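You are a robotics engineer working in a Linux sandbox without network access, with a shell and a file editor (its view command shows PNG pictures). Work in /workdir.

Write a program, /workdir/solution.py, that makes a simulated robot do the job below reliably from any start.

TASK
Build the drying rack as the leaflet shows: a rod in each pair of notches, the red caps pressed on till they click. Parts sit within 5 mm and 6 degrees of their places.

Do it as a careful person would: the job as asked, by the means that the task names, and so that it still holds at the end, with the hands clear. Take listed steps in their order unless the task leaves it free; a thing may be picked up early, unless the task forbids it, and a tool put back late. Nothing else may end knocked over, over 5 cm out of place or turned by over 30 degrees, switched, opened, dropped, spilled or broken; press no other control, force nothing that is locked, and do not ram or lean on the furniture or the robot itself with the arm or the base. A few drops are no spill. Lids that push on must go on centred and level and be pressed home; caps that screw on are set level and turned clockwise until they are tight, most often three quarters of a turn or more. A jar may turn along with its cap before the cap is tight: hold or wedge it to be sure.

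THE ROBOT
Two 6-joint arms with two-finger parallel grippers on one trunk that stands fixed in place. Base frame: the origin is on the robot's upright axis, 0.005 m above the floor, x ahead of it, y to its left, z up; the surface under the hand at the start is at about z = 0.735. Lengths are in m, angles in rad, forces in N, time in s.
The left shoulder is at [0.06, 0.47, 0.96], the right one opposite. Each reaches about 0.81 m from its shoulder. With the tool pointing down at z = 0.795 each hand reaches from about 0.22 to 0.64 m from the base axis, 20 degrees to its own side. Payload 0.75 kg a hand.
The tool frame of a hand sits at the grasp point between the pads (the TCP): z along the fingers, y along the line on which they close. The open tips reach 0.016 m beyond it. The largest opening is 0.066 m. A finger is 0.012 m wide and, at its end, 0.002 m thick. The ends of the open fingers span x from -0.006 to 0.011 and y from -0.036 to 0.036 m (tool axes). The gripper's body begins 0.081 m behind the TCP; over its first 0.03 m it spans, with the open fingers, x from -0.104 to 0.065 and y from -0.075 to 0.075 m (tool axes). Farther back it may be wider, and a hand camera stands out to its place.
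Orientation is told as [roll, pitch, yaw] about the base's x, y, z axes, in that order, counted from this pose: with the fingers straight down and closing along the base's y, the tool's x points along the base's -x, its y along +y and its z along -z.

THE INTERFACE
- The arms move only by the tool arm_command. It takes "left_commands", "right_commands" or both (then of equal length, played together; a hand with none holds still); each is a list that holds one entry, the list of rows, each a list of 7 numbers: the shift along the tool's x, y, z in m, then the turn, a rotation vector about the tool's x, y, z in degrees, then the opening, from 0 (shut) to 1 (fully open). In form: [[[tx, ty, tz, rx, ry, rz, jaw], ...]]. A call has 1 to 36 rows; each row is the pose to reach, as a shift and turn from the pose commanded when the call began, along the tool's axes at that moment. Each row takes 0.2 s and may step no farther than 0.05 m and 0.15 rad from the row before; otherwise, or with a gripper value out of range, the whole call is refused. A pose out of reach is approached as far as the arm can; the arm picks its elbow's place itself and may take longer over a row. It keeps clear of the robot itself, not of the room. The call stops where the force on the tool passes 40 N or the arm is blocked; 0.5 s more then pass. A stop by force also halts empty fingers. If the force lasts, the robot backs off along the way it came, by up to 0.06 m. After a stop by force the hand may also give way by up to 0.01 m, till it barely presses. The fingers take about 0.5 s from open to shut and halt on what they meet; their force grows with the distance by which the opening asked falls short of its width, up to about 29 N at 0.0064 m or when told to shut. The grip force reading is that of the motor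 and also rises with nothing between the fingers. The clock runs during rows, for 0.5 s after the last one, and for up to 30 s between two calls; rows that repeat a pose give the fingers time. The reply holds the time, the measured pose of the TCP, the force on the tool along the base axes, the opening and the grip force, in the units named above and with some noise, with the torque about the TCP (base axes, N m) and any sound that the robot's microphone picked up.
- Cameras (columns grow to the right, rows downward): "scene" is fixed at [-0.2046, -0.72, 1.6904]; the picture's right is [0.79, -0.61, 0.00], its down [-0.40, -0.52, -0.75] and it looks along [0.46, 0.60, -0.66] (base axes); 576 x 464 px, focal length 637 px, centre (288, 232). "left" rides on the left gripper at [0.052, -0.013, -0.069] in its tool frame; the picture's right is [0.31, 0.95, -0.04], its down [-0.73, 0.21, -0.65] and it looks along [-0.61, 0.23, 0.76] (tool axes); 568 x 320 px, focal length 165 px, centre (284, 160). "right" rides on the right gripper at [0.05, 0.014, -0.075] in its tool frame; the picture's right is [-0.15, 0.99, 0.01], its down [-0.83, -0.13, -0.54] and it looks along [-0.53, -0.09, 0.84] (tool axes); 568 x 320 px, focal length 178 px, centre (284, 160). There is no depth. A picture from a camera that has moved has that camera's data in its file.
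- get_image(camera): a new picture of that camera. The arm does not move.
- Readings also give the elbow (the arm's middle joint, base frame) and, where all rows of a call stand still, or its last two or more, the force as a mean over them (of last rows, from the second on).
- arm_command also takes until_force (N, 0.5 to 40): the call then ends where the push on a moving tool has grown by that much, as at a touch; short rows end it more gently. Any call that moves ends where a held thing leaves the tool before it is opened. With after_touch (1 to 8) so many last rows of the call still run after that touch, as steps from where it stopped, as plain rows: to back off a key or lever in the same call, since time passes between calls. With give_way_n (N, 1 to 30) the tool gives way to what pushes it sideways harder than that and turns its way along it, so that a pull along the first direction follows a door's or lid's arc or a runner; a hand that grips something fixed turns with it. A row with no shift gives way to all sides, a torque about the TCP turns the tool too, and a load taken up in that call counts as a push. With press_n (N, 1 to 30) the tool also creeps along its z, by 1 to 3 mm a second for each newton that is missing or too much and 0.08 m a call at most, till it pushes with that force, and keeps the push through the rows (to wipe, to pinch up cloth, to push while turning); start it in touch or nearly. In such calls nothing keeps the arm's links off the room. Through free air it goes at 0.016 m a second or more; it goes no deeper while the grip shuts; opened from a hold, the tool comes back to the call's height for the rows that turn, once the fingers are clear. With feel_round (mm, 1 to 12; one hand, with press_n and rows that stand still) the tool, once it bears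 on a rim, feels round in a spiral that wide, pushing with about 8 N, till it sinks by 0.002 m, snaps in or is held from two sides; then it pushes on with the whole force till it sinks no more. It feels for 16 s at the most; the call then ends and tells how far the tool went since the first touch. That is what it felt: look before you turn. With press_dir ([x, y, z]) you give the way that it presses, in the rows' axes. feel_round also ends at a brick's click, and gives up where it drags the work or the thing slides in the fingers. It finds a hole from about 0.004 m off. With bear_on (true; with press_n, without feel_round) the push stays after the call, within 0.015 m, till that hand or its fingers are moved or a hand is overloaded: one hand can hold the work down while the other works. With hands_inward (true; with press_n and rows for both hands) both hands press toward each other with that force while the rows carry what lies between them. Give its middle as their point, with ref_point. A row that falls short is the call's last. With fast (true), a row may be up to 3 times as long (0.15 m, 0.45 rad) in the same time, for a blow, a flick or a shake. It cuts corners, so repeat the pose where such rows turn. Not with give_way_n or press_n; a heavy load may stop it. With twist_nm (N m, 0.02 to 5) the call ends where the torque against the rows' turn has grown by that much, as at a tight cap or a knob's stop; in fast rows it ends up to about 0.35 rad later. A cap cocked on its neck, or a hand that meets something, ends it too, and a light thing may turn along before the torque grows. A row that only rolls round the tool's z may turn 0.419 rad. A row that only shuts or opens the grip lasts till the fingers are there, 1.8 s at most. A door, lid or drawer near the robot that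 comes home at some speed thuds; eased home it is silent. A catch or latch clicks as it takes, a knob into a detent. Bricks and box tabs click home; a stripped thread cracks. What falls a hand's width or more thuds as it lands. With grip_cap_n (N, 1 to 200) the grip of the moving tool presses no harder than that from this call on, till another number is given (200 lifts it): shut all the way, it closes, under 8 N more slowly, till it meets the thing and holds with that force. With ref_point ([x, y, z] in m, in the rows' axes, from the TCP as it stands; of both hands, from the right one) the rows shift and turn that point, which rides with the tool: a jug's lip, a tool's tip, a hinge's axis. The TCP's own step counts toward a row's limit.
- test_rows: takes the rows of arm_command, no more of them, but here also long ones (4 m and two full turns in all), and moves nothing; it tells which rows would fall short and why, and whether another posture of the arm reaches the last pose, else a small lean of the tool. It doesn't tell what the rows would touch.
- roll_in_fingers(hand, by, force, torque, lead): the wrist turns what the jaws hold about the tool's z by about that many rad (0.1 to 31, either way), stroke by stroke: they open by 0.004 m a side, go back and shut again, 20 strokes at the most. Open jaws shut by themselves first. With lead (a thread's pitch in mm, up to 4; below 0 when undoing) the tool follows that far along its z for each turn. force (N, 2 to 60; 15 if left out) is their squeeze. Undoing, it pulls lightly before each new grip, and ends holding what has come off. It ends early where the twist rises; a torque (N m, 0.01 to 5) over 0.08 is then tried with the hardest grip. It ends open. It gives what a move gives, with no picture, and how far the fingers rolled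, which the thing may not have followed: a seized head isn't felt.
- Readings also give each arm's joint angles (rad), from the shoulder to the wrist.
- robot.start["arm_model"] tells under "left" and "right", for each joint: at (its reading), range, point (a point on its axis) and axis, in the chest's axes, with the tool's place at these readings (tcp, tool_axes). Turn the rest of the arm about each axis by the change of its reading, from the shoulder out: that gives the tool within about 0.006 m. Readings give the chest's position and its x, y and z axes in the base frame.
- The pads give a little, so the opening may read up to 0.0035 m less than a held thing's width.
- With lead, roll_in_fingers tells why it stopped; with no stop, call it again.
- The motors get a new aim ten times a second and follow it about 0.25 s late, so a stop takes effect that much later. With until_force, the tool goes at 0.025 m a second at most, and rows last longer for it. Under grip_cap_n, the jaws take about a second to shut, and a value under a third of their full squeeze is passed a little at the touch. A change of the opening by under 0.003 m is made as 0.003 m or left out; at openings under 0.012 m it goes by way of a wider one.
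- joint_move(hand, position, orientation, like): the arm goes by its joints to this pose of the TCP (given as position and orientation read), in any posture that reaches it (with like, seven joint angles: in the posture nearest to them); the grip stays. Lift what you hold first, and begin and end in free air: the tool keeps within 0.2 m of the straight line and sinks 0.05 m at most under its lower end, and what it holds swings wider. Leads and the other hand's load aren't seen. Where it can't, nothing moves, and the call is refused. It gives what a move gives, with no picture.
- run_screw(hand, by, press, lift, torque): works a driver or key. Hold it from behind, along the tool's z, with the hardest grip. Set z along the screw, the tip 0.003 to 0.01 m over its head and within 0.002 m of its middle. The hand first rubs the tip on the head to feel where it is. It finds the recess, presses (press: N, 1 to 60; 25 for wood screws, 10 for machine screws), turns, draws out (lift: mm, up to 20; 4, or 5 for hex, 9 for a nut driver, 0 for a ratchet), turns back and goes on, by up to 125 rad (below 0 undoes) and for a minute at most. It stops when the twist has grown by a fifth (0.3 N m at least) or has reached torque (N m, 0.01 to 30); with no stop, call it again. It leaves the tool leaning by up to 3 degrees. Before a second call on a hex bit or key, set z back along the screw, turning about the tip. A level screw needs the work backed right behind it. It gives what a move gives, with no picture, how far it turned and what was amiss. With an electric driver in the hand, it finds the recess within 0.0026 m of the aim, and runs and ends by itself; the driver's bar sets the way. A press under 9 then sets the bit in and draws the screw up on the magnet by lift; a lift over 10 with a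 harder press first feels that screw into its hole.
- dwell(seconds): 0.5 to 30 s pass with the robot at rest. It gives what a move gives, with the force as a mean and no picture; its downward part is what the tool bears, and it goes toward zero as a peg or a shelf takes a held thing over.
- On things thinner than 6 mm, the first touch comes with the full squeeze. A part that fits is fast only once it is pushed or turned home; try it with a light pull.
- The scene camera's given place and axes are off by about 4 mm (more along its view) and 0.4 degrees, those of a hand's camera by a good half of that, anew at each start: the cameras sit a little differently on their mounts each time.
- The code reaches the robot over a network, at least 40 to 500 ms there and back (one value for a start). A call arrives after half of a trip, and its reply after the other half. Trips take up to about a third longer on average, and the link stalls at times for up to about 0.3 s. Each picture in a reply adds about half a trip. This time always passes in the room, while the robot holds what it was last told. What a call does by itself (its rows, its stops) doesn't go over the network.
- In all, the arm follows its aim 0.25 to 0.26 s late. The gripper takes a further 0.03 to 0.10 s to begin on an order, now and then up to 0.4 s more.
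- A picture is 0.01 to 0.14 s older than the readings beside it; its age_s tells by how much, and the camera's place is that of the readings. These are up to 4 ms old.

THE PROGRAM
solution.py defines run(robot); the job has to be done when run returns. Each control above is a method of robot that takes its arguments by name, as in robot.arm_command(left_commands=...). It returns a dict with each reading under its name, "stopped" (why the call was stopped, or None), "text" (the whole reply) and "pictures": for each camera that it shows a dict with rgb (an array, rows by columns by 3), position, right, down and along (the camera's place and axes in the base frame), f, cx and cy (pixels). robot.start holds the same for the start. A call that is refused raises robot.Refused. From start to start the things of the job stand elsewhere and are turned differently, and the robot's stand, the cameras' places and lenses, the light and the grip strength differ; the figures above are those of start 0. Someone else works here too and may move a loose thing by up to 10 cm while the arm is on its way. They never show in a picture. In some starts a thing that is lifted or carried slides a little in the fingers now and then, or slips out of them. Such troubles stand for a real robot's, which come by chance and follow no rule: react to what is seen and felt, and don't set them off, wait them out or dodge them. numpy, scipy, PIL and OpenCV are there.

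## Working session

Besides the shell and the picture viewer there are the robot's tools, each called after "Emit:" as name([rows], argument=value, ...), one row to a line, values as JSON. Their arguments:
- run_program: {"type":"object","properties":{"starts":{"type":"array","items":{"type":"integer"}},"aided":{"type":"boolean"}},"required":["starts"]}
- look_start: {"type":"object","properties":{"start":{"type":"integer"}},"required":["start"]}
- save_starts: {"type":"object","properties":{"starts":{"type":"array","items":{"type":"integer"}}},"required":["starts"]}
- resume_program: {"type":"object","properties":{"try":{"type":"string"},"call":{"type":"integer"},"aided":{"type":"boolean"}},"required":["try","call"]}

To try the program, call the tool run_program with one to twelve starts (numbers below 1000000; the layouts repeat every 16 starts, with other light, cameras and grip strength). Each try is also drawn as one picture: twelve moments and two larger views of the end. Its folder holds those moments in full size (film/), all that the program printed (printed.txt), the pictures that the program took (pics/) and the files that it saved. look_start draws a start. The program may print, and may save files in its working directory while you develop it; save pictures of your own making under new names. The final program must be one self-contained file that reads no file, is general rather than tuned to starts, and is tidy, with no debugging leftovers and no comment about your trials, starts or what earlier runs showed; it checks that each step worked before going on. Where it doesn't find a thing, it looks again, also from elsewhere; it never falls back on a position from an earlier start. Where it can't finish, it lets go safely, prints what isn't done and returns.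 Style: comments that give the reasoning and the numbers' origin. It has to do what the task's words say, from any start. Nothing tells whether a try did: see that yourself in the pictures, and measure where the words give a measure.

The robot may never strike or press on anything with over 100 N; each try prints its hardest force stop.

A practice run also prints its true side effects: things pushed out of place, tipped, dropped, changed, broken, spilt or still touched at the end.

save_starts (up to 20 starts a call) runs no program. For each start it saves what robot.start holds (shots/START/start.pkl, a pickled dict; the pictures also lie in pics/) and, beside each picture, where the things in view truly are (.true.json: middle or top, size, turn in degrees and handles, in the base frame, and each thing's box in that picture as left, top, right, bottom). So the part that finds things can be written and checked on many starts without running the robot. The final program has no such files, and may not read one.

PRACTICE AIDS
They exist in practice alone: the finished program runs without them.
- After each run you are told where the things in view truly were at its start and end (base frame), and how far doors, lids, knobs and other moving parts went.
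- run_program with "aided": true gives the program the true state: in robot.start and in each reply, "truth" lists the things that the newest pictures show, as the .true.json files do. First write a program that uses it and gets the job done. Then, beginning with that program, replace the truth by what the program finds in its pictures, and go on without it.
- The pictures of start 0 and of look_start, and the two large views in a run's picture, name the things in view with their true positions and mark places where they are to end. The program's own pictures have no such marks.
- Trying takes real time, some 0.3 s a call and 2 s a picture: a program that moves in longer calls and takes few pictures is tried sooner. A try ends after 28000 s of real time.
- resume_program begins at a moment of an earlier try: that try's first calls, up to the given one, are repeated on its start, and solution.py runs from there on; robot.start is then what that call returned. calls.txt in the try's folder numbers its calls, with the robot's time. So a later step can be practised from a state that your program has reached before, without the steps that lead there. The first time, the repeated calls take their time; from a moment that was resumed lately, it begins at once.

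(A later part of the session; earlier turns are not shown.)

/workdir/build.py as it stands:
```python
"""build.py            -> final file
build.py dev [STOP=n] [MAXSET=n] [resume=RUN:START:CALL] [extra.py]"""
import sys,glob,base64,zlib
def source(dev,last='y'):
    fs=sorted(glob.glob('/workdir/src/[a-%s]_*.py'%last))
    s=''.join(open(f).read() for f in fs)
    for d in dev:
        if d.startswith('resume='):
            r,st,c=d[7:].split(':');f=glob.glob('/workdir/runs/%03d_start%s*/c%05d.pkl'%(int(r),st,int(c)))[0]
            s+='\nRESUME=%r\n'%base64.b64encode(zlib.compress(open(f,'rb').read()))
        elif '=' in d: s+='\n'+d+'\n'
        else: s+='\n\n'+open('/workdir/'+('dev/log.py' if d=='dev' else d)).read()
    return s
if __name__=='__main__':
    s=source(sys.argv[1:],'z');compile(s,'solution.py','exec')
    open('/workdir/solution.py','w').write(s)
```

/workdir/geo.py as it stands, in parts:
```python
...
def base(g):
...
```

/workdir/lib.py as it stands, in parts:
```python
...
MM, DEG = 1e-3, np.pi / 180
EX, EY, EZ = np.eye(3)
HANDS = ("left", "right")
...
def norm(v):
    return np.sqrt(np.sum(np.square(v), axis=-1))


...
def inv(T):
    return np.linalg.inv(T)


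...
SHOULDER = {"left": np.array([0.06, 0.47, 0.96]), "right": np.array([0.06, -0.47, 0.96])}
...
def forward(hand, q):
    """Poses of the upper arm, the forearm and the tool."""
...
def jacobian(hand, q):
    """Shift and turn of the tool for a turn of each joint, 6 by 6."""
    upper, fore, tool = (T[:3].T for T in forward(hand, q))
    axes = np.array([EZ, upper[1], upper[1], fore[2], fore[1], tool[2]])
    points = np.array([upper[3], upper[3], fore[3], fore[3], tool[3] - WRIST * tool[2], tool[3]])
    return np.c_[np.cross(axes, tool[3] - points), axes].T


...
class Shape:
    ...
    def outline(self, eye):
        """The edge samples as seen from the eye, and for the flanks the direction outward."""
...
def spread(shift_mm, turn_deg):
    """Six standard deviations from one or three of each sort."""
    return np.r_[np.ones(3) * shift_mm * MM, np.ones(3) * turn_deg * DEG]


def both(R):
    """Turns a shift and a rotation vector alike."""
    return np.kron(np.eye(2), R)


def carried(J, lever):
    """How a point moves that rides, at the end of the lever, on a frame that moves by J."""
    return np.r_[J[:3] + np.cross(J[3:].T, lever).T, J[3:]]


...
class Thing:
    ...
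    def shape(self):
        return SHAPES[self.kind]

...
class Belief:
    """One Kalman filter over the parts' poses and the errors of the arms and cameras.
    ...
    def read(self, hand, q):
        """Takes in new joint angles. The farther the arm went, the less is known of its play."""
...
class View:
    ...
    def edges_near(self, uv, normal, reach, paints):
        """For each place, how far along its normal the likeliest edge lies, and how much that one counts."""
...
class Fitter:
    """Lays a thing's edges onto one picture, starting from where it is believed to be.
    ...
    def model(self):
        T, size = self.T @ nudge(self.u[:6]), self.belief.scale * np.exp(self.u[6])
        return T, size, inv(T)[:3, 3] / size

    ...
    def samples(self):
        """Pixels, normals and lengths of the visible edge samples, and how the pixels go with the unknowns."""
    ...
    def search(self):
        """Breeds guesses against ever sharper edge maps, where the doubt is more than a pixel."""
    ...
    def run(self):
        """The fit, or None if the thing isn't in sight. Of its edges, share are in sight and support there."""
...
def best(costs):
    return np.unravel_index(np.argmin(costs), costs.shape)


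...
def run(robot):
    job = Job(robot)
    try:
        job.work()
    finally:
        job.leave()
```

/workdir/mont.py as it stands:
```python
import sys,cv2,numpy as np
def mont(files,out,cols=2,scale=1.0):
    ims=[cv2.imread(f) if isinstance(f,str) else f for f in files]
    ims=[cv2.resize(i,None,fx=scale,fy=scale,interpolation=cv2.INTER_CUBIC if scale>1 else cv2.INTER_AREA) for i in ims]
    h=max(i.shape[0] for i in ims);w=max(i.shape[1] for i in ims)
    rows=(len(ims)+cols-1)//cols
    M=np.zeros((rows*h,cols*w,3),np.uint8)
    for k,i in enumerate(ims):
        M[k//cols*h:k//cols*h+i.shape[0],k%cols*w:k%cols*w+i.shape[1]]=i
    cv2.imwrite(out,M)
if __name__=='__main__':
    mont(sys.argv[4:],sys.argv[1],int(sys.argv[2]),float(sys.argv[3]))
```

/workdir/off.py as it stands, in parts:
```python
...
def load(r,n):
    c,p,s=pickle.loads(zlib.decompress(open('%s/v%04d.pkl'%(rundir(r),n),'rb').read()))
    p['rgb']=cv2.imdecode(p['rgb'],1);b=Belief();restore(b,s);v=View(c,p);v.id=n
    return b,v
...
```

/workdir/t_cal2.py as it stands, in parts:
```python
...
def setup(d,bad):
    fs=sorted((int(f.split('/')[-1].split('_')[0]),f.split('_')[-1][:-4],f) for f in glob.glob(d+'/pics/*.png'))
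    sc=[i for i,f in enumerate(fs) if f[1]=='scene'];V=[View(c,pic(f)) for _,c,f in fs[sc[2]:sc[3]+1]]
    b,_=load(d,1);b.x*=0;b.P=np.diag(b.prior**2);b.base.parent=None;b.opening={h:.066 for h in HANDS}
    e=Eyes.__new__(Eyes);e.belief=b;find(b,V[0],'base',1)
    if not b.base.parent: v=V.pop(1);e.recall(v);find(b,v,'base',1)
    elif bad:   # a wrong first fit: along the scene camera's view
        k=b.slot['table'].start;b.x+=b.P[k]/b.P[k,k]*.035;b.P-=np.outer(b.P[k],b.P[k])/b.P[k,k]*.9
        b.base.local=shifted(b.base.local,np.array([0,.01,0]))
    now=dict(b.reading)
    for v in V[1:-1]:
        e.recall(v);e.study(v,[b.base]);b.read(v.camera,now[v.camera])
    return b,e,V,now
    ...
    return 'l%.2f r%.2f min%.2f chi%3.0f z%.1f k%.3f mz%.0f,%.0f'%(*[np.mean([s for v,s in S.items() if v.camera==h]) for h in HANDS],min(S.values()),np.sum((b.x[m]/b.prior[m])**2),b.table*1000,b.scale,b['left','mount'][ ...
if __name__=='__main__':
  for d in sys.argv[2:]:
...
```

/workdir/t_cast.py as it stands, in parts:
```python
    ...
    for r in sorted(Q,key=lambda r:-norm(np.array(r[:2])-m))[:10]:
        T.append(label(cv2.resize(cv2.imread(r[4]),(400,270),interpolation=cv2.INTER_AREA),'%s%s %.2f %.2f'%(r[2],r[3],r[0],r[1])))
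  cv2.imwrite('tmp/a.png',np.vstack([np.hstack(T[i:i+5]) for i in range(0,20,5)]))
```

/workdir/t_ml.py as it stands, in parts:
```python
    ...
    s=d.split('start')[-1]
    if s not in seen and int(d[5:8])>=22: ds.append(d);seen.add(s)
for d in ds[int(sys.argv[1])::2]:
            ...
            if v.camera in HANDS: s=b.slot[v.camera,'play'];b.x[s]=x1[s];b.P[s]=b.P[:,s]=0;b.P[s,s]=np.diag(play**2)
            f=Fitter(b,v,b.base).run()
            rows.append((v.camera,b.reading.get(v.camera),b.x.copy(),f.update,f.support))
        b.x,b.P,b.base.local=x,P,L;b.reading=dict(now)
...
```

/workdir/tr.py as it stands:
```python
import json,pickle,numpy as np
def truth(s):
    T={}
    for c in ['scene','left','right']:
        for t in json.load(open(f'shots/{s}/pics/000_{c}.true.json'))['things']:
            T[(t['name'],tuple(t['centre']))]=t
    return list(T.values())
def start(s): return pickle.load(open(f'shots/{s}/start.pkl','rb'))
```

```bash
cd /workdir && python - <<'E'
s=open('t_cal2.py').read()
a=s.index("    fs=sorted(");b=s.index("    b,_=load(d,1)")
s=s[:a]+"""    V=[]
    while sum(v.camera=='scene' for v in V)<2: V.append(load(d,len(V)+1)[1])
"""+s[b:]
open('t_cal2.py','w').write(s)
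s=open('t_ml.py').read().replace("int(d[5:8])>=22","glob.glob(d+'/v0014.pkl')")
open('t_ml.py','w').write(s)
E
export OMP_NUM_THREADS=1; (timeout 560 python t_ml.py 0 & timeout 560 python t_ml.py 1; wait) | tail -20
```

```text
30
30
```

```bash
cd /workdir && cat > t_ml2.py <<'E'
from off import *
from scipy.optimize import minimize
D={**pickle.load(open('tmp/ml0.pkl','rb')),**pickle.load(open('tmp/ml1.pkl','rb'))}
b=Belief();names=[];data=[]
def basis(h,q):
    J=jacobian(h,q);lev=J[2];T=forward(h,q)[2]
    l6=T[2,1]*.05
    lv=np.r_[lev[:5],l6]
    return dict(sign=np.tanh(lv/.02),lin=q-np.array([0,.7,1.4,0,1,0]),sin=np.sin(q),cos=np.cos(q),sin2=np.sin(2*q),cos2=np.cos(2*q))
for d,(rows,like) in sorted(D.items()):
    if like<.7 or min(r[4] for r in rows)<.45: print('skip',d,'%.2f %.2f'%(like,min(r[4] for r in rows)));continue
    Y=[];blocks={}
    n=10*len(rows)
    def add(k,col,i,A): blocks.setdefault(k,{}).setdefault(col,np.zeros((n,A.shape[1])))[10*i:10*i+10]=A
    for i,(c,q,x,(G,S,I,p),sup) in enumerate(rows):
        w,U=np.linalg.eigh(I);w=w.clip(1e-9,None);W=(U*np.sqrt(w)).T
        Y.append((U.T@p)/np.sqrt(w)*(w>1e-6)+W@G@x);A=W@G
        pr=b.prior.copy();pr[b.slot[b.base]]=spread((10,10,0),(0,0,3))
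        for h in HANDS: pr[b.slot[h,'play']]=0
        add('fixed',0,i,A*pr);add('fixed',i+1,i,W*Fitter.SLACK)
        if c in HANDS:
            Ap=A[:,b.slot[c,'play']];add('shift',i,i,Ap[:,:3]*MM);add('turn',i,i,Ap[:,3:]*DEG)
            Aj=A[:,b.slot[c,'zero']]*DEG
            for j in range(6):
                add('j%d'%j,i,i,Aj[:,j:j+1])
                for k,v in basis(c,q).items(): add(k.replace('cos','sin')+'_%d'%j,(c,k),i,Aj[:,j:j+1]*v[j])
    K={k:sum(A@A.T for A in v.values()) for k,v in blocks.items()}
    data.append((np.concatenate(Y),K));names.append(d[5:])
def nll1(y,K,th,grad=False):
    C=np.eye(len(y))+K['fixed']+sum(v*v*K[k] for k,v in th.items());Ci=np.linalg.inv(C);a=Ci@y
    f=.5*(y@a+np.linalg.slogdet(C)[1])
    return (f,np.array([v*((Ci*K[k]).sum()-a@K[k]@a) for k,v in th.items()])) if grad else f
def fit(keys,sel=None):
    def f(t):
        R=[nll1(y,K,dict(zip(keys,t)),1) for y,K in (data if sel is None else [data[i] for i in sel])];return sum(r[0] for r in R),sum(r[1] for r in R)
    r=minimize(f,np.full(len(keys),.2),jac=True,method='L-BFGS-B',options=dict(maxiter=40))
    print('%.0f'%r.fun,' '.join('%s %.2f'%(k,abs(v)) for k,v in zip(keys,r.x)),flush=True);return dict(zip(keys,r.x))
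if __name__=='__main__':
  print(len(data),sum(nll1(y,K,dict(shift=.6,turn=.18)) for y,K in data))
  ks=np.array([.25,.5,.7,1,1.4,2,3,4,6]);M=np.array([[nll1(y,K,dict(shift=.6*k,turn=.18*k)) for k in ks] for y,K in data])
  print([(n[9:],float(ks[m.argmin()]),int(m[3]-m.min())) for n,m in zip(names,M)])
  B=['shift','turn'];fit(B);fit(B+['j%d'%j for j in range(6)])
  for k in ('sign','lin','sin','sin2'): fit(B+['%s_%d'%(k,j) for j in range(6)])
E
OMP_NUM_THREADS=1 python t_ml2.py
```

```text
skip runs/008_start40 0.05 0.13
skip runs/024_start167 0.06 0.10
58 14588.083020124299
[('33', 1.4, 4), ('34', 1.0, 0), ('37', 0.25, 7), ('42', 1.0, 0), ('12', 0.7, 2), ('3', 0.25, 9), ('32', 0.25, 7), ('48', 3.0, 52), ('49', 1.4, 2), ('50', 0.25, 5), ('52', 0.25, 8), ('53', 0.25, 8), ('55', 0.7, 0), ('56', 1.0, 0), ('61', 0.7, 1), ('65', 1.0, 0), ('66', 1.0, 0), ('69', 0.5, 4), ('72', 1.0, 0), ('74', 1.0, 0), ('78', 0.25, 6), ('79', 0.5, 5), ('71', 1.0, 0), ('80', 2.0, 7), ('83', 0.25, 11), ('86', 0.5, 6), ('89', 1.0, 0), ('91', 1.4, 0), ('92', 1.0, 0), ('93', 1.4, 1), ('101', 1.0, 0), ('102', 0.7, 1), ('104', 1.4, 2), ('109', 0.25, 10), ('110', 0.7, 2), ('118', 0.5, 4), ('96', 1.4, 4), ('98', 1.4, 4), ('144', 1.0, 0), ('146', 3.0, 37), ('149', 1.4, 1), ('150', 0.5, 4), ('152', 0.7, 0), ('156', 1.0, 0), ('157', 1.0, 0), ('158', 1.4, 1), ('160', 0.5, 2), ('161', 1.4, 0), ('162', 1.0, 0), ('163', 0.25, 7), ('164', 2.0, 17), ('165', 0.7, 2), ('166', 0.7, 0), ('188', 0.7, 2), ('202', 3.0, 57), ('203', 1.4, 1), ('205', 0.25, 12), ('206', 0.25, 8)]
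14544 shift 0.45 turn 0.23
14534 shift 0.32 turn 0.23 j0 0.00 j1 0.05 j2 0.00 j3 0.00 j4 0.00 j5 0.00
14544 shift 0.45 turn 0.23 sign_0 0.20 sign_1 0.00 sign_2 0.00 sign_3 0.00 sign_4 0.00 sign_5 0.00
14544 shift 0.45 turn 0.23 lin_0 0.00 lin_1 0.00 lin_2 0.00 lin_3 0.00 lin_4 0.00 lin_5 0.00
14544 shift 0.45 turn 0.23 sin_0 0.00 sin_1 0.00 sin_2 0.00 sin_3 0.00 sin_4 0.00 sin_5 0.00
14544 shift 0.45 turn 0.23 sin2_0 0.00 sin2_1 0.00 sin2_2 0.00 sin2_3 0.00 sin2_4 0.00 sin2_5 0.00
```

```bash
cd /workdir && python - <<'E'
s=open('t_ml2.py').read()
s=s.replace("            Aj=A[","""            add('shift'+c,i,i,Ap[:,:3]*MM);add('turn'+c,i,i,Ap[:,3:]*DEG)
            for j in range(6): add('p%d'%j,i,i,Ap[:,j:j+1]*spread(1,1)[j])
            T=forward(c,q)[2];Jt=both(T[:3,:3].T)@carried(np.eye(6)[:,3:5],T[:3,3]-SHOULDER[c])*DEG
            add('standtilt',c,i,Ap@Jt);add('mountturn',c,i,A[:,b.slot[c,'mount']][:,3:]*DEG);add('mountshift',c,i,A[:,b.slot[c,'mount']][:,:3]*MM)
            for j in range(6): add('zero%d'%j,c,i,A[:,b.slot[c,'zero']][:,j:j+1]*DEG);add('sag%d'%j,c,i,A[:,b.slot[c,'sag']][:,j:j+1]*DEG)
            Aj=A[""").replace("        if c in HANDS:\n","        add('basetilt',0,i,A[:,b.slot[b.base]][:,3:5]*DEG)\n        if c in HANDS:\n")
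open('t_ml2.py','w').write(s)
E
cat > t_ml3.py <<'E'
from t_ml2 import *
ks=np.array([.25,.5,1,2,3,4])
o=[]
for n,(y,K) in zip(names,data):
    M=np.array([[nll1(y,K,dict(shiftleft=.45*k,turnleft=.23*k,shiftright=.45*l,turnright=.23*l)) for l in ks] for k in ks]);i,j=best(M);o.append('%s:%g,%g'%(n[9:],ks[i],ks[j]))
print(' '.join(o))
B=['shift','turn'];fit(['p%d'%j for j in range(6)]);fit(B+['basetilt','standtilt']);fit(B+['mountturn','mountshift']);fit(B+['zero%d'%j for j in range(6)]+['sag%d'%j for j in range(1,5)])
E
OMP_NUM_THREADS=1 python t_ml3.py
```

```text
skip runs/008_start40 0.05 0.13
skip runs/024_start167 0.06 0.10
33:0.5,2 34:2,0.25 37:0.25,0.5 42:1,0.5 12:1,0.25 3:0.25,0.5 32:0.5,0.25 48:2,4 49:2,1 50:0.5,0.25 52:0.25,0.5 53:0.5,0.25 55:0.25,1 56:1,1 61:0.25,1 65:0.5,1 66:1,0.5 69:0.25,0.5 72:0.5,1 74:0.25,1 78:0.5,0.25 79:0.5,0.25 71:1,0.5 80:2,1 83:0.25,0.25 86:0.5,0.25 89:0.5,1 91:1,1 92:1,1 93:1,1 101:0.25,1 102:1,0.5 104:0.5,2 109:0.25,0.25 110:0.25,1 118:0.5,0.5 96:1,2 98:2,1 144:1,1 146:2,3 149:2,1 150:0.5,0.5 152:0.25,1 156:1,0.25 157:0.25,1 158:2,1 160:1,0.25 161:1,1 162:1,1 163:0.25,0.25 164:2,2 165:0.5,0.5 166:1,0.25 188:1,0.25 202:2,4 203:2,0.25 205:0.25,0.25 206:0.25,0.25
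14438 p0 0.75 p1 0.34 p2 0.00 p3 0.21 p4 0.31 p5 0.15
14209 shift 0.25 turn 0.17 basetilt 0.00 standtilt 0.36
14544 shift 0.45 turn 0.23 mountturn 0.00 mountshift 0.00
14535 shift 0.45 turn 0.23 zero0 0.00 zero1 0.00 zero2 0.00 zero3 1.33 zero4 0.00 zero5 1.38 sag1 0.00 sag2 0.00 sag3 0.00 sag4 0.00
```

```bash
cd /workdir && python - <<'E'
s=open('t_ml2.py').read()
s=s.replace("            Aj=A[","""            add('common',0,i,Ap@Jt);add('onlyturn',c,i,Ap@both(T[:3,:3].T)[:,3:]*DEG)
            for li,F in enumerate(forward(c,q)[:2]):
                Jf=both(T[:3,:3].T)@carried(both(F[:3,:3]),T[:3,3]-F[:3,3])*spread(1,1)
                add('linkturn%d'%li,c,i,Ap@Jf[:,3:]);add('linkshift%d'%li,c,i,Ap@Jf[:,:3])
            add('standshift',c,i,A[:,b.slot[c,'stand']]*MM)
            add('armscale',c,i,Ap[:,:3]@T[:3,:3].T@(T[:3,3]-SHOULDER[c])[:,None]*.01)
            Aj=A[""").replace("        if c in HANDS:\n","        add('scene',0,i,A[:,b.slot['scene']]*b.prior[b.slot['scene']])\n        if c in HANDS:\n")
s=s.replace("for h in HANDS: pr[b.slot[h,'play']]=0","""for h in HANDS:
            for k in ['play']+sys.argv[1:]: pr[b.slot[h,k]]=0""")
open('t_ml2.py','w').write(s)
E
cat > t_ml3.py <<'E'
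from t_ml2 import *
B=['shift','turn']
fit(B+['standtilt','common','onlyturn']);fit(B+['standtilt','linkturn0','linkturn1','linkshift0','linkshift1','armscale','onlyturn'])
B+=['standtilt'];th=fit(B)
for k in ('sign','lin','sin','sin2'): fit(B+['%s_%d'%(k,j) for j in range(6)])
fit(B+['j%d'%j for j in range(6)])
ks=np.array([.25,.5,1,1.4,2,3,4]);o=[]
for n,(y,K) in zip(names,data):
    o.append('%s:%g'%(n[9:],ks[np.argmin([nll1(y,K,dict(th,shift=th['shift']*k,turn=th['turn']*k)) for k in ks])]))
print(' '.join(o))
E
OMP_NUM_THREADS=1 python t_ml3.py
```

```text
skip runs/008_start40 0.05 0.13
skip runs/024_start167 0.06 0.10
14208 shift 0.25 turn 0.17 standtilt 0.32 common 0.15 onlyturn 0.00
14205 shift 0.22 turn 0.17 standtilt 0.35 linkturn0 0.00 linkturn1 0.00 linkshift0 0.00 linkshift1 0.34 armscale 0.00 onlyturn 0.00
14209 shift 0.25 turn 0.17 standtilt 0.36
14208 shift 0.25 turn 0.17 standtilt 0.36 sign_0 0.20 sign_1 0.00 sign_2 0.00 sign_3 0.00 sign_4 0.00 sign_5 0.05
14207 shift 0.25 turn 0.16 standtilt 0.36 lin_0 0.00 lin_1 0.00 lin_2 0.00 lin_3 0.02 lin_4 0.00 lin_5 0.03
14209 shift 0.25 turn 0.17 standtilt 0.36 sin_0 0.00 sin_1 0.00 sin_2 0.00 sin_3 0.00 sin_4 0.00 sin_5 0.00
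14209 shift 0.25 turn 0.17 standtilt 0.36 sin2_0 0.00 sin2_1 0.00 sin2_2 0.00 sin2_3 0.00 sin2_4 0.00 sin2_5 0.00
14209 shift 0.25 turn 0.17 standtilt 0.36 j0 0.00 j1 0.00 j2 0.00 j3 0.00 j4 0.00 j5 0.00
33:2 34:0.25 37:0.25 42:1 12:0.5 3:0.25 32:0.25 48:4 49:1.4 50:0.25 52:0.25 53:0.5 55:0.25 56:1 61:0.5 65:0.5 66:1 69:0.25 72:0.5 74:0.25 78:0.5 79:0.5 71:1 80:2 83:0.25 86:0.25 89:1 91:1.4 92:1 93:2 101:1.4 102:0.5 104:2 109:0.25 110:1 118:0.25 96:1.4 98:0.5 144:0.25 146:3 149:1.4 150:0.5 152:1 156:0.25 157:1 158:1.4 160:0.25 161:1 162:1 163:0.25 164:3 165:1 166:0.25 188:0.25 202:3 203:0.25 205:0.25 206:0.25
```

```bash
cd /workdir && python - <<'E'
s=open('t_ml.py').read()
s=s.replace("""            f=Fitter(b,v,b.base).run()
            rows.append((v.camera,b.reading.get(v.camera),b.x.copy(),f.update,f.support))""","""            F=Fitter(b,v,b.base);f=F.run()
            uv,normal,length,J=F.samples();p3=b.base.shape.outline(F.model()[2])[0][F.seen];n=(uv-v.centre)/v.f;r2=(n**2).sum(1,keepdims=True)
            X=np.stack([n*v.f*.01,n*r2*v.f*.01,n*0+(1,0),n*0+(0,1),(J[...,0]*p3[:,:1]-J[...,1]*p3[:,1:2])*.01,J[...,2]*p3[:,2:]*.01,n*v.f*.01*(1,-1)],-1)
            J=np.einsum('ni,nij->nj',normal,np.concatenate([J,X],-1));offset,worth=v.edges_near(uv,normal,2,F.paints)
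            w=(length/3).clip(0,1)*worth/(1+(2*offset)**2)**1.5;w*=1/.45**2/(1+w.sum()/100)
            rows.append((v.camera,b.reading.get(v.camera),b.x.copy(),(F.G,F.S,J.T@(w[:,None]*J),J.T@(w*(offset+J[:,:10]@F.u))),f.support,v.f))""")
open('t_ml.py','w').write(s)
s=open('t_ml2.py').read()
s=s.replace("n=10*len(rows)","n=17*len(rows)").replace("[10*i:10*i+10]","[17*i:17*i+17]").replace(",sup) in",",sup,foc) in")
s=s.replace("        Y.append(","""        X,W=W[:,10:],W[:,:10]
        cc='s' if c=='scene' else 'h'
        add('f'+cc,c,i,X[:,:1]);add('k1'+cc,c,i,X[:,1:2]);add('pp'+cc,c,i,X[:,2:4]);add('aspect',0,i,X[:,4:5]);add('height',0,i,X[:,5:6]);add('pix',c,i,X[:,6:])
        Y.append(""")
open('t_ml2.py','w').write(s)
E
cat > t_ml3.py <<'E'
from t_ml2 import *
B=['shift','turn','standtilt'];fit(B)
for e in (['fh','fs'],['k1h','k1s'],['pph','pps'],['aspect'],['height'],['pix']): fit(B+e)
th=fit(B+['fh','fs','k1h','k1s','pph','pps','aspect','height','pix'])
ks=np.array([.25,.5,1,1.4,2,3,4]);o=[]
for n,(y,K) in zip(names,data):
    o.append('%s:%g'%(n[9:],ks[np.argmin([nll1(y,K,dict(th,shift=th['shift']*k,turn=th['turn']*k)) for k in ks])]))
print(' '.join(o))
E
export OMP_NUM_THREADS=1; (timeout 500 python t_ml.py 0 & timeout 500 python t_ml.py 1; wait) | tail -4;  python t_ml3.py
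```

```text
30
30
skip runs/008_start40 0.05 0.13
skip runs/024_start167 0.06 0.10
14940 shift 0.26 turn 0.17 standtilt 0.36
14940 shift 0.26 turn 0.17 standtilt 0.36 fh 0.00 fs 0.00
14940 shift 0.26 turn 0.17 standtilt 0.36 k1h 0.00 k1s 0.20
14940 shift 0.26 turn 0.17 standtilt 0.36 pph 0.00 pps 0.00
14940 shift 0.26 turn 0.17 standtilt 0.36 aspect 0.01
14868 shift 0.24 turn 0.17 standtilt 0.35 height 0.45
14940 shift 0.26 turn 0.17 standtilt 0.36 pix 0.00
14867 shift 0.24 turn 0.17 standtilt 0.36 fh 0.08 fs 0.01 k1h 0.00 k1s 0.18 pph 0.00 pps 0.01 aspect 0.00 height 0.46 pix 0.00
33:2 34:0.25 37:0.25 42:1 12:0.5 3:0.25 32:0.25 48:4 49:1.4 50:0.25 52:0.25 53:0.5 55:0.25 56:1 61:0.5 65:0.5 66:1 69:0.25 72:0.5 74:0.25 78:0.5 79:0.5 71:1 80:2 83:0.25 86:0.25 89:1 91:1.4 92:1.4 93:2 101:1.4 102:0.5 104:2 109:0.25 110:1 118:0.25 96:1.4 98:0.5 144:0.25 146:4 149:1.4 150:0.25 152:1 156:0.25 157:1 158:1.4 160:0.25 161:1 162:0.5 163:0.25 164:3 165:0.5 166:0.25 188:0.25 202:3 203:0.25 205:0.25 206:0.25
```

```bash
cd /workdir && head -12 runs/033_start202/calls.txt | cut -c1-120; cat > t_ml3.py <<'E'
from t_ml2 import *
import re
th=dict(shift=.25,turn=.17,standtilt=.36,height=.45)
ks=np.array([.1,.25,.5,.7,1,1.4,2,3,4,6]);o=[]
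for n,(y,K) in zip(names,data):
    L=[l for l in open('runs/'+n+'/calls.txt')][:400]
    t=[(float(re.search(r'(\d+\.\d+)',l).group(1)),'get_image' in l) for l in L if re.search(r'(\d+\.\d+)',l)]
    d=[b[0]-a[0] for a,b in zip(t,t[1:]) if b[1]]
    o.append((np.percentile(d,5),n[9:],ks[np.argmin([nll1(y,K,dict(th,shift=th['shift']*k,turn=th['turn']*k)) for k in ks])]))
print(' '.join('%.2f/%s:%g'%a for a in sorted(o)))
E
OMP_NUM_THREADS=1 python t_ml3.py
```

```text
1 0.3 s get_image
2 0.6 s get_image
3 0.9 s get_image
4 2.1 s joint_move
5 5.2 s arm_command
6 6.1 s joint_move
7 9.3 s arm_command
8 9.5 s get_image
9 13.5 s arm_command
10 14.4 s arm_command
11 14.6 s get_image
12 19.6 s arm_command
skip runs/008_start40 0.05 0.13
skip runs/024_start167 0.06 0.10
0.00/110:0.7 0.00/146:3 0.00/152:1 0.00/205:0.1 0.00/49:1.4 0.00/50:0.1 0.00/61:0.7 0.00/66:0.7 0.00/79:0.5 0.10/98:0.5 0.10/104:2 0.10/144:0.25 0.10/156:0.1 0.10/161:0.7 0.10/48:4 0.10/74:0.25 0.10/92:1.4 0.10/93:1.4 0.19/202:3 0.20/160:0.1 0.20/55:0.1 0.20/56:1 0.20/72:0.5 0.20/101:1.4 0.20/166:0.1 0.20/12:0.5 0.20/157:1 0.20/203:0.1 0.20/53:0.5 0.20/65:0.7 0.20/71:1 0.20/83:0.1 0.20/86:0.25 0.20/89:1 0.20/33:2 0.20/42:1 0.20/118:0.25 0.20/164:3 0.20/188:0.1 0.30/162:0.7 0.30/165:0.7 0.30/3:0.1 0.30/69:0.1 0.30/80:2 0.30/150:0.25 0.30/102:0.5 0.30/32:0.1 0.30/78:0.5 0.30/34:0.1 0.30/91:1.4 0.30/158:1.4 0.30/149:1.4 0.30/96:1 0.40/109:0.1 0.40/37:0.1 0.40/206:0.1 0.40/52:0.25 0.50/163:0.1
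```

```bash
cd /workdir && sed -i 's/data.append((np.concatenate(Y),K))/K["blocks"]={k:blocks[k] for k in ("turn","shift","standtilt","fixed","height")};K["rows"]=rows;data.append((np.concatenate(Y),K))/' t_ml2.py && cat > t_ml3.py <<'E'
from t_ml2 import *
th0=dict(shift=.25,turn=.17,standtilt=.36,height=.45)
ks=np.array([.1,.25,.5,.7,1,1.4,2,3,4,6]);o=[];bad=[]
for m,(n,(y,K)) in enumerate(zip(names,data)):
    k=ks[np.argmin([nll1(y,K,dict(th0,shift=.25*k,turn=.17*k)) for k in ks])];th=dict(th0,shift=.25*k,turn=.17*k)
    a=np.linalg.solve(np.eye(len(y))+K['fixed']+sum(v*v*K[k] for k,v in th.items()),y);B=K['blocks']
    x=B['fixed'][0].T@a*b.prior
    o.append((k,n[9:],norm(np.r_[tuple(B['standtilt'][h].T@a*.36**2 for h in HANDS)]),x[0],(B['height'][0].T@a*.45**2)[0]))
    if k>=2: bad.append(m)
    if k>=3 and n[9:] in('48','202'):
        print(n,[B['standtilt'][h].T@a*.36**2 for h in HANDS])
        for i,r in enumerate(K['rows']):
            if r[0] in HANDS:
                T=forward(r[0],r[1])[2];w=B['turn'][i].T@a*th['turn']**2
                print(' ',r[0][0],'tool',w,'base',T[:3,:3]@w,'z',T[:3,2].round(1),'x',T[:3,0].round(1),'p',T[:3,3])
print(' '.join('%g/%s t%.1f s%.2f h%.1f |'%a for a in sorted(o)[::2]))
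for key in [k for k in data[0][1] if k not in('blocks','rows','fixed')]:
    base=dict(th0,shift=.6,turn=.45);f0=sum(nll1(*data[i],base) for i in bad)
    g=[f0-sum(nll1(*data[i],{**base,'turn':t,key:v}) for i in bad) for v in (.5,2) for t in (.45,.2)]
    if max(g)>2: print(key,np.array(g))
E
OMP_NUM_THREADS=1 python t_ml3.py
```

```text
skip runs/008_start40 0.05 0.13
skip runs/024_start167 0.06 0.10
014_start48 [array([ 0.05, -0.  ]), array([0.33, 0.64])]
  l tool [ 0.02  0.18 -0.11] base [0.07 0.   0.2 ] z [ 0.6  0.1 -0.8] x [0.  1.  0.1] p [0.31 0.21 0.87]
  l tool [ 0.03  0.08 -0.4 ] base [0.02 0.38 0.15] z [-0.1 -0.8 -0.5] x [-1.   0.1  0.1] p [0.35 0.31 0.86]
  l tool [ 0.07  0.15 -0.41] base [0.34 0.29 0.05] z [-0.5 -0.8 -0.3] x [ 0.1  0.3 -0.9] p [0.44 0.38 0.83]
  l tool [-0.05 -0.22 -0.24] base [-0.23  0.    0.24] z [ 0.2 -0.5 -0.8] x [-0.4  0.7 -0.6] p [0.31 0.3  0.84]
  l tool [-0.11 -0.12  0.01] base [-0.03  0.07 -0.15] z [ 0.3 -0.8 -0.5] x [ 0.8 -0.1  0.6] p [0.4  0.25 0.84]
  l tool [0.34 0.24 1.17] base [ 0.03 -1.24 -0.12] z [-0.1 -0.9 -0.4] x [ 0.9 -0.3  0.4] p [0.49 0.37 0.83]
  r tool [ 0.48  0.4  -0.24] base [ 0.52 -0.12  0.4 ] z [ 0.2  0.8 -0.6] x [0.4 0.5 0.8] p [0.4  0.07 0.84]
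  r tool [ 0.04 -0.48 -0.16] base [ 0.02 -0.4  -0.32] z [-0.1  0.8 -0.6] x [-1.  -0.1 -0.1] p [ 0.33 -0.03  0.84]
  r tool [ 0.44 -0.63 -0.62] base [-0.08 -0.92 -0.34] z [-0.5  0.8 -0.2] x [-0.8 -0.5  0.2] p [ 0.43 -0.08  0.85]
  r tool [0.11 1.57 0.55] base [-0.84  1.37 -0.46] z [ 0.2  0.2 -0.9] x [-0.8 -0.5 -0.3] p [0.35 0.08 0.87]
  r tool [-1.26  0.72  0.92] base [-0.01  1.71  0.14] z [ 0.2  0.6 -0.8] x [-0.4 -0.7 -0.6] p [0.27 0.   0.93]
  r tool [ 0.68 -0.2  -0.48] base [ 0.6  -0.56 -0.27] z [-0.3  0.8 -0.5] x [ 0.4 -0.4 -0.8] p [ 0.42 -0.01  0.82]
033_start202 [array([0.49, 0.09]), array([0.49, 0.83])]
  l tool [ 0.32 -0.54  0.09] base [ 0.38  0.35 -0.37] z [ 0.3 -0.7 -0.6] x [1.  0.1 0.3] p [0.52 0.23 0.84]
  l tool [-0.46  0.77 -0.03] base [-0.01  0.83  0.36] z [ 0.8  0.2 -0.6] x [-0.6 -0.2 -0.8] p [0.39 0.05 0.83]
  l tool [-0.35  0.07  0.03] base [ 0.28 -0.    0.22] z [ 0.6 -0.4 -0.7] x [-0.7  0.2 -0.7] p [0.44 0.06 0.84]
  l tool [ 0.34  0.06 -0.15] base [-0.13  0.26 -0.23] z [ 0.3 -0.8 -0.5] x [-0.4  0.3 -0.9] p [0.44 0.15 0.83]
  l tool [0.16 0.3  0.09] base [ 0.3  -0.17 -0.08] z [-0.3 -0.8 -0.4] x [ 0.5  0.3 -0.8] p [0.57 0.21 0.84]
  l tool [-0.11 -0.01 -0.06] base [-0.07  0.1   0.  ] z [ 0.9  0.1 -0.4] x [ 0.2 -0.9  0.3] p [0.47 0.02 0.86]
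  r tool [ 0.81  0.03 -0.17] base [0.67 0.04 0.49] z [-0.   0.9 -0.4] x [0.8 0.3 0.6] p [ 0.56 -0.07  0.83]
  r tool [ 0.09  0.23 -0.04] base [-0.1   0.23 -0.01] z [ 0.8  0.2 -0.5] x [-0.6  0.1 -0.8] p [0.4  0.05 0.84]
  r tool [0.09 0.31 0.63] base [ 0.26  0.5  -0.43] z [ 0.7  0.4 -0.5] x [-0.5 -0.3 -0.8] p [ 0.46 -0.05  0.84]
  r tool [-0.97  0.19 -0.04] base [-0.5   0.85  0.05] z [ 0.6  0.4 -0.7] x [ 0.4 -0.9 -0.2] p [ 0.43 -0.08  0.84]
  r tool [ 0.49 -0.74  0.12] base [0.86 0.04 0.23] z [ 0.4  0.3 -0.9] x [ 0.6 -0.8 -0. ] p [ 0.48 -0.04  0.88]
  r tool [-0.13  1.   -0.56] base [-0.82 -0.77  0.26] z [-0.2  0.8 -0.6] x [ 0.4 -0.5 -0.8] p [ 0.55 -0.1   0.83]
0.1/109 t0.3 s-0.02 h-0.6 | 0.1/160 t0.6 s-0.07 h-0.5 | 0.1/166 t0.6 s-0.06 h-0.6 | 0.1/203 t1.0 s-0.06 h-0.5 | 0.1/206 t0.3 s0.05 h-0.7 | 0.1/32 t0.5 s-0.06 h-0.2 | 0.1/37 t0.5 s0.00 h-0.6 | 0.1/55 t0.7 s-0.05 h-0.4 | 0.1/83 t0.3 s0.06 h-0.6 | 0.25/144 t0.5 s-0.06 h-0.1 | 0.25/52 t0.6 s-0.01 h-0.3 | 0.25/86 t0.5 s-0.06 h-0.3 | 0.5/12 t0.7 s-0.01 h-0.6 | 0.5/72 t0.6 s-0.04 h-0.4 | 0.5/79 t0.3 s-0.06 h-0.4 | 0.7/110 t0.1 s0.04 h-0.6 | 0.7/162 t0.6 s-0.06 h-0.2 | 0.7/61 t0.5 s-0.02 h-0.4 | 0.7/66 t0.6 s-0.06 h-0.2 | 1/157 t0.4 s-0.02 h-0.5 | 1/56 t0.4 s-0.04 h-0.4 | 1/89 t0.5 s-0.04 h-0.4 | 1.4/101 t0.1 s0.01 h-0.1 | 1.4/158 t0.5 s0.05 h-0.3 | 1.4/91 t0.3 s-0.06 h-0.2 | 1.4/93 t0.3 s-0.02 h-0.6 | 2/33 t0.4 s-0.02 h-0.4 | 3/146 t0.3 s-0.05 h0.1 | 3/202 t1.1 s-0.01 h-0.2 |
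basetilt [  3.58 -63.31 -10.64 -77.21]
p0 [  2.7  -65.84  -5.55 -67.86]
p1 [  2.16 -67.9  -11.49 -82.07]
common [  2.51 -63.87  -9.25 -74.9 ]
shiftright [  4.43 -64.48 -11.73 -77.01]
```

```bash
cd /workdir && grep -n "^WRIST\|WRIST =" src/b_arm.py; python - <<'E'
s=open('t_ml2.py').read()
s=s.replace("            Aj=A[","""            for z in (-.3,-.2,-.14,-.07,0,.07,.14): add('piv%g'%z,i,i,Ap@carried(np.eye(6)[:,3:],-z*EZ)*DEG)
            add('pivbase',i,i,A[:,b.slot[b.base]][:,3:]*DEG)
            if rows[i-1][0]==c: add('way',c,i,A[:,b.slot[c,'zero']]*DEG*np.sign(q-rows[i-1][1]))
            for j in range(6): add('jall',(i,j),i,A[:,b.slot[c,'zero']][:,j:j+1]*DEG)
            for j in range(6): add('toolq',(c,j),i,Ap[:,3:]*DEG*np.sin(q[j]));add('toolq',(c,j,1),i,Ap[:,3:]*DEG*np.cos(q[j]))
            for j in range(3): add('toolg',(c,j),i,Ap[:,3:]*DEG*T[2,j])
            Aj=A[""")
open('t_ml2.py','w').write(s)
E
cat > t_ml3.py <<'E'
from t_ml2 import *
bad=[i for i,n in enumerate(names) if n[9:] in '48 146 164 202 33 80 104 93 91 158 101 96 149 49 92'.split()]
B=['standtilt','height','shift']
for e in ['turn','pivbase','jall']+['piv%g'%z for z in (-.3,-.2,-.14,-.07,.07,.14)]: fit(B+[e],bad)
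for e in ('way','toolq','toolg','onlyturn'): fit(B+['turn',e],bad)
E
OMP_NUM_THREADS=1 python t_ml3.py
```

```text
7:UPPER_ARM, FOREARM, WRIST = np.array([0.06, 0, 0.3]), 0.3, 0.2
skip runs/008_start40 0.05 0.13
skip runs/024_start167 0.06 0.10
4113 standtilt 0.43 height 0.33 shift 0.56 turn 0.32
4093 standtilt 0.51 height 0.33 shift 0.50 pivbase 0.30
4396 standtilt 0.71 height 0.34 shift 1.19 jall 0.19
4340 standtilt 0.52 height 0.34 shift 1.51 piv-0.3 0.26
4279 standtilt 0.49 height 0.34 shift 1.26 piv-0.2 0.27
4237 standtilt 0.47 height 0.34 shift 1.08 piv-0.14 0.28
4179 standtilt 0.45 height 0.33 shift 0.84 piv-0.07 0.30
4057 standtilt 0.43 height 0.34 shift 0.33 piv0.07 0.33
4062 standtilt 0.49 height 0.34 shift 0.39 piv0.14 0.32
4113 standtilt 0.43 height 0.33 shift 0.56 turn 0.32 way 0.00
4113 standtilt 0.43 height 0.33 shift 0.56 turn 0.32 toolq 0.00
4113 standtilt 0.43 height 0.33 shift 0.56 turn 0.32 toolg 0.00
4113 standtilt 0.43 height 0.33 shift 0.56 turn 0.32 onlyturn 0.00
```

Emit:
save_starts(starts=[48,146,164,202,80,104,93,91,158,101,96,149,49,92,203,205,206,188,166])

```text
shots/48: start.pkl, pics/000_scene.true.json, pics/000_right.true.json, pics/000_left.true.json
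shots/146: start.pkl, pics/000_scene.true.json, pics/000_right.true.json, pics/000_left.true.json
shots/164: start.pkl, pics/000_scene.true.json, pics/000_right.true.json, pics/000_left.true.json
shots/202: start.pkl, pics/000_scene.true.json, pics/000_right.true.json, pics/000_left.true.json
shots/80: start.pkl, pics/000_scene.true.json, pics/000_right.true.json, pics/000_left.true.json
shots/104: start.pkl, pics/000_scene.true.json, pics/000_right.true.json, pics/000_left.true.json
shots/93: start.pkl, pics/000_scene.true.json, pics/000_right.true.json, pics/000_left.true.json
shots/91: start.pkl, pics/000_scene.true.json, pics/000_right.true.json, pics/000_left.true.json
shots/158: start.pkl, pics/000_scene.true.json, pics/000_right.true.json, pics/000_left.true.json
shots/101: start.pkl, pics/000_scene.true.json, pics/000_right.true.json, pics/000_left.true.json
shots/96: start.pkl, pics/000_scene.true.json, pics/000_right.true.json, pics/000_left.true.json
shots/149: start.pkl, pics/000_scene.true.json, pics/000_right.true.json, pics/000_left.true.json
shots/49: start.pkl, pics/000_scene.true.json, pics/000_right.true.json, pics/000_left.true.json
shots/92: start.pkl, pics/000_scene.true.json, pics/000_right.true.json, pics/000_left.true.json
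shots/203: start.pkl, pics/000_scene.true.json, pics/000_right.true.json, pics/000_left.true.json
shots/205: start.pkl, pics/000_scene.true.json, pics/000_right.true.json, pics/000_left.true.json
shots/206: start.pkl, pics/000_scene.true.json, pics/000_right.true.json, pics/000_left.true.json
shots/188: start.pkl, pics/000_scene.true.json, pics/000_right.true.json, pics/000_left.true.json
shots/166: start.pkl, pics/000_scene.true.json, pics/000_right.true.json, pics/000_left.true.json
```

```bash
cd /workdir && cat tr.py; grep -n '"stand"' src/*.py | cut -c1-150; sed -n 1,94p src/a_math.py; cp -r src tmp/src_033
```

```text
import json,pickle,numpy as np
def truth(s):
    T={}
    for c in ['scene','left','right']:
        for t in json.load(open(f'shots/{s}/pics/000_{c}.true.json'))['things']:
            T[(t['name'],tuple(t['centre']))]=t
    return list(T.values())
def start(s): return pickle.load(open(f'shots/{s}/start.pkl','rb'))
src/d_belief.py:60:            prior[hand, "stand"] = np.full(3, 3.5 * MM)
src/d_belief.py:95:        q = inverse(hand, shifted(T @ inv(nudge(self[hand, "play"])), -self[hand, "stand"]))
src/d_belief.py:118:            J[:3, self.slot[what, "stand"]] = np.eye(3)
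src/d_belief.py:119:            return self.child(shifted(forward(what, q)[2], self[what, "stand"]), J, (what, "play"))
src/d_belief.py:225:        links = [shifted(T, self[hand, "stand"]) for T in links]
src/d_belief.py:232:                                     + self[hand, "stand"], np.full(len(limb.skin), 0.002 if limb.finger else 0.01)]
src/f_motion.py:29:        links = [shifted(T, self.belief[self.hand, "stand"]) for T in forward(self.hand, np.atleast_2d(q))]
src/g_looking.py:102:        tools = shifted(forward(hand, q)[2], belief[hand, "stand"])
src/i_plan.py:101:    q = inverse(hand, shifted(np.array(stations), -belief[hand, "stand"]))
src/i_plan.py:230:        q = inverse(giver, shifted(offers, -belief[giver, "stand"]))
src/k_job.py:132:            q = inverse(hand, shifted(ways, -belief[hand, "stand"]))
"""Builds the drying rack: posts, teal rails, lower rods, yellow rails, red caps, upper rods.

The arms' readings are off by far more than the fits allow, so all aiming is done by sight. Edge models of the
parts are laid onto the pictures of all three cameras, and one filter keeps the parts' poses together with the
errors of arms and cameras. A part is lined up over its seat until the pictures agree, lowered by feel, and looked
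at again after the hand has let go. Whatever goes wrong is a Setback: the robot takes stock and tries anew.
"""
import contextlib
import itertools
from collections import namedtuple

import cv2
import numpy as np
from scipy.spatial import ConvexHull, cKDTree
from scipy.spatial.transform import Rotation

MM, DEG = 1e-3, np.pi / 180
EX, EY, EZ = np.eye(3)
HANDS = ("left", "right")
OTHER = {"left": "right", "right": "left"}


# ---------------------------------------------------------------- geometry

def norm(v):
    return np.sqrt(np.sum(np.square(v), axis=-1))


def unit(v):
    return np.asarray(v) / np.maximum(norm(v), 1e-12)[..., None]


def wrap(angle, period=2 * np.pi):
    return (angle + period / 2) % period - period / 2


def rot(vector):
    return cv2.Rodrigues(np.array(vector, float))[0]


def rotvec(R):
    return Rotation.from_matrix(R).as_rotvec()


def pose(p=(0, 0, 0), R=np.eye(3)):
    """A 4 by 4 pose, or an array of them."""
    T = np.zeros(np.broadcast_shapes(np.shape(p)[:-1], np.shape(R)[:-2]) + (4, 4))
    T[..., :3, :3], T[..., :3, 3], T[..., 3, 3] = R, p, 1
    return T


def inv(T):
    return np.linalg.inv(T)


def apply(T, points):
    """Rows of points, taken from the frame of each pose to the outer frame."""
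    return np.asarray(points) @ T[..., :3, :3].swapaxes(-1, -2) + T[..., None, :3, 3]


def nudge(v):
    """The pose of a small motion: three shifts, then a rotation vector."""
    return pose(v[:3], rot(v[3:]))


def shifted(T, by):
    return pose(T[..., :3, 3] + by, T[..., :3, :3])


def gap(A, B):
    """Shift and turn, in the outer frame's axes, that take pose A to pose B."""
    return np.r_[B[:3, 3] - A[:3, 3], rotvec(B[:3, :3] @ A[:3, :3].T)]


def advanced(T, v):
    """The inverse of gap: advanced(A, gap(A, B)) is B."""
    return pose(T[:3, 3] + v[:3], rot(v[3:]) @ T[:3, :3])


def heading(v):
    return np.arctan2(v[1], v[0])


def swing(a, b):
    """The smallest rotation that takes direction a to direction b."""
    axis = np.cross(a, b)
    return rot(unit(axis) * np.arctan2(norm(axis), np.dot(a, b)))


def axes_along(z, x):
    """Rotations whose third axis is z and whose first is as near to x as can be."""
    z = unit(z)
    y = unit(np.cross(z, x))
    return np.stack(np.broadcast_arrays(np.cross(y, z), y, z), -1)
```

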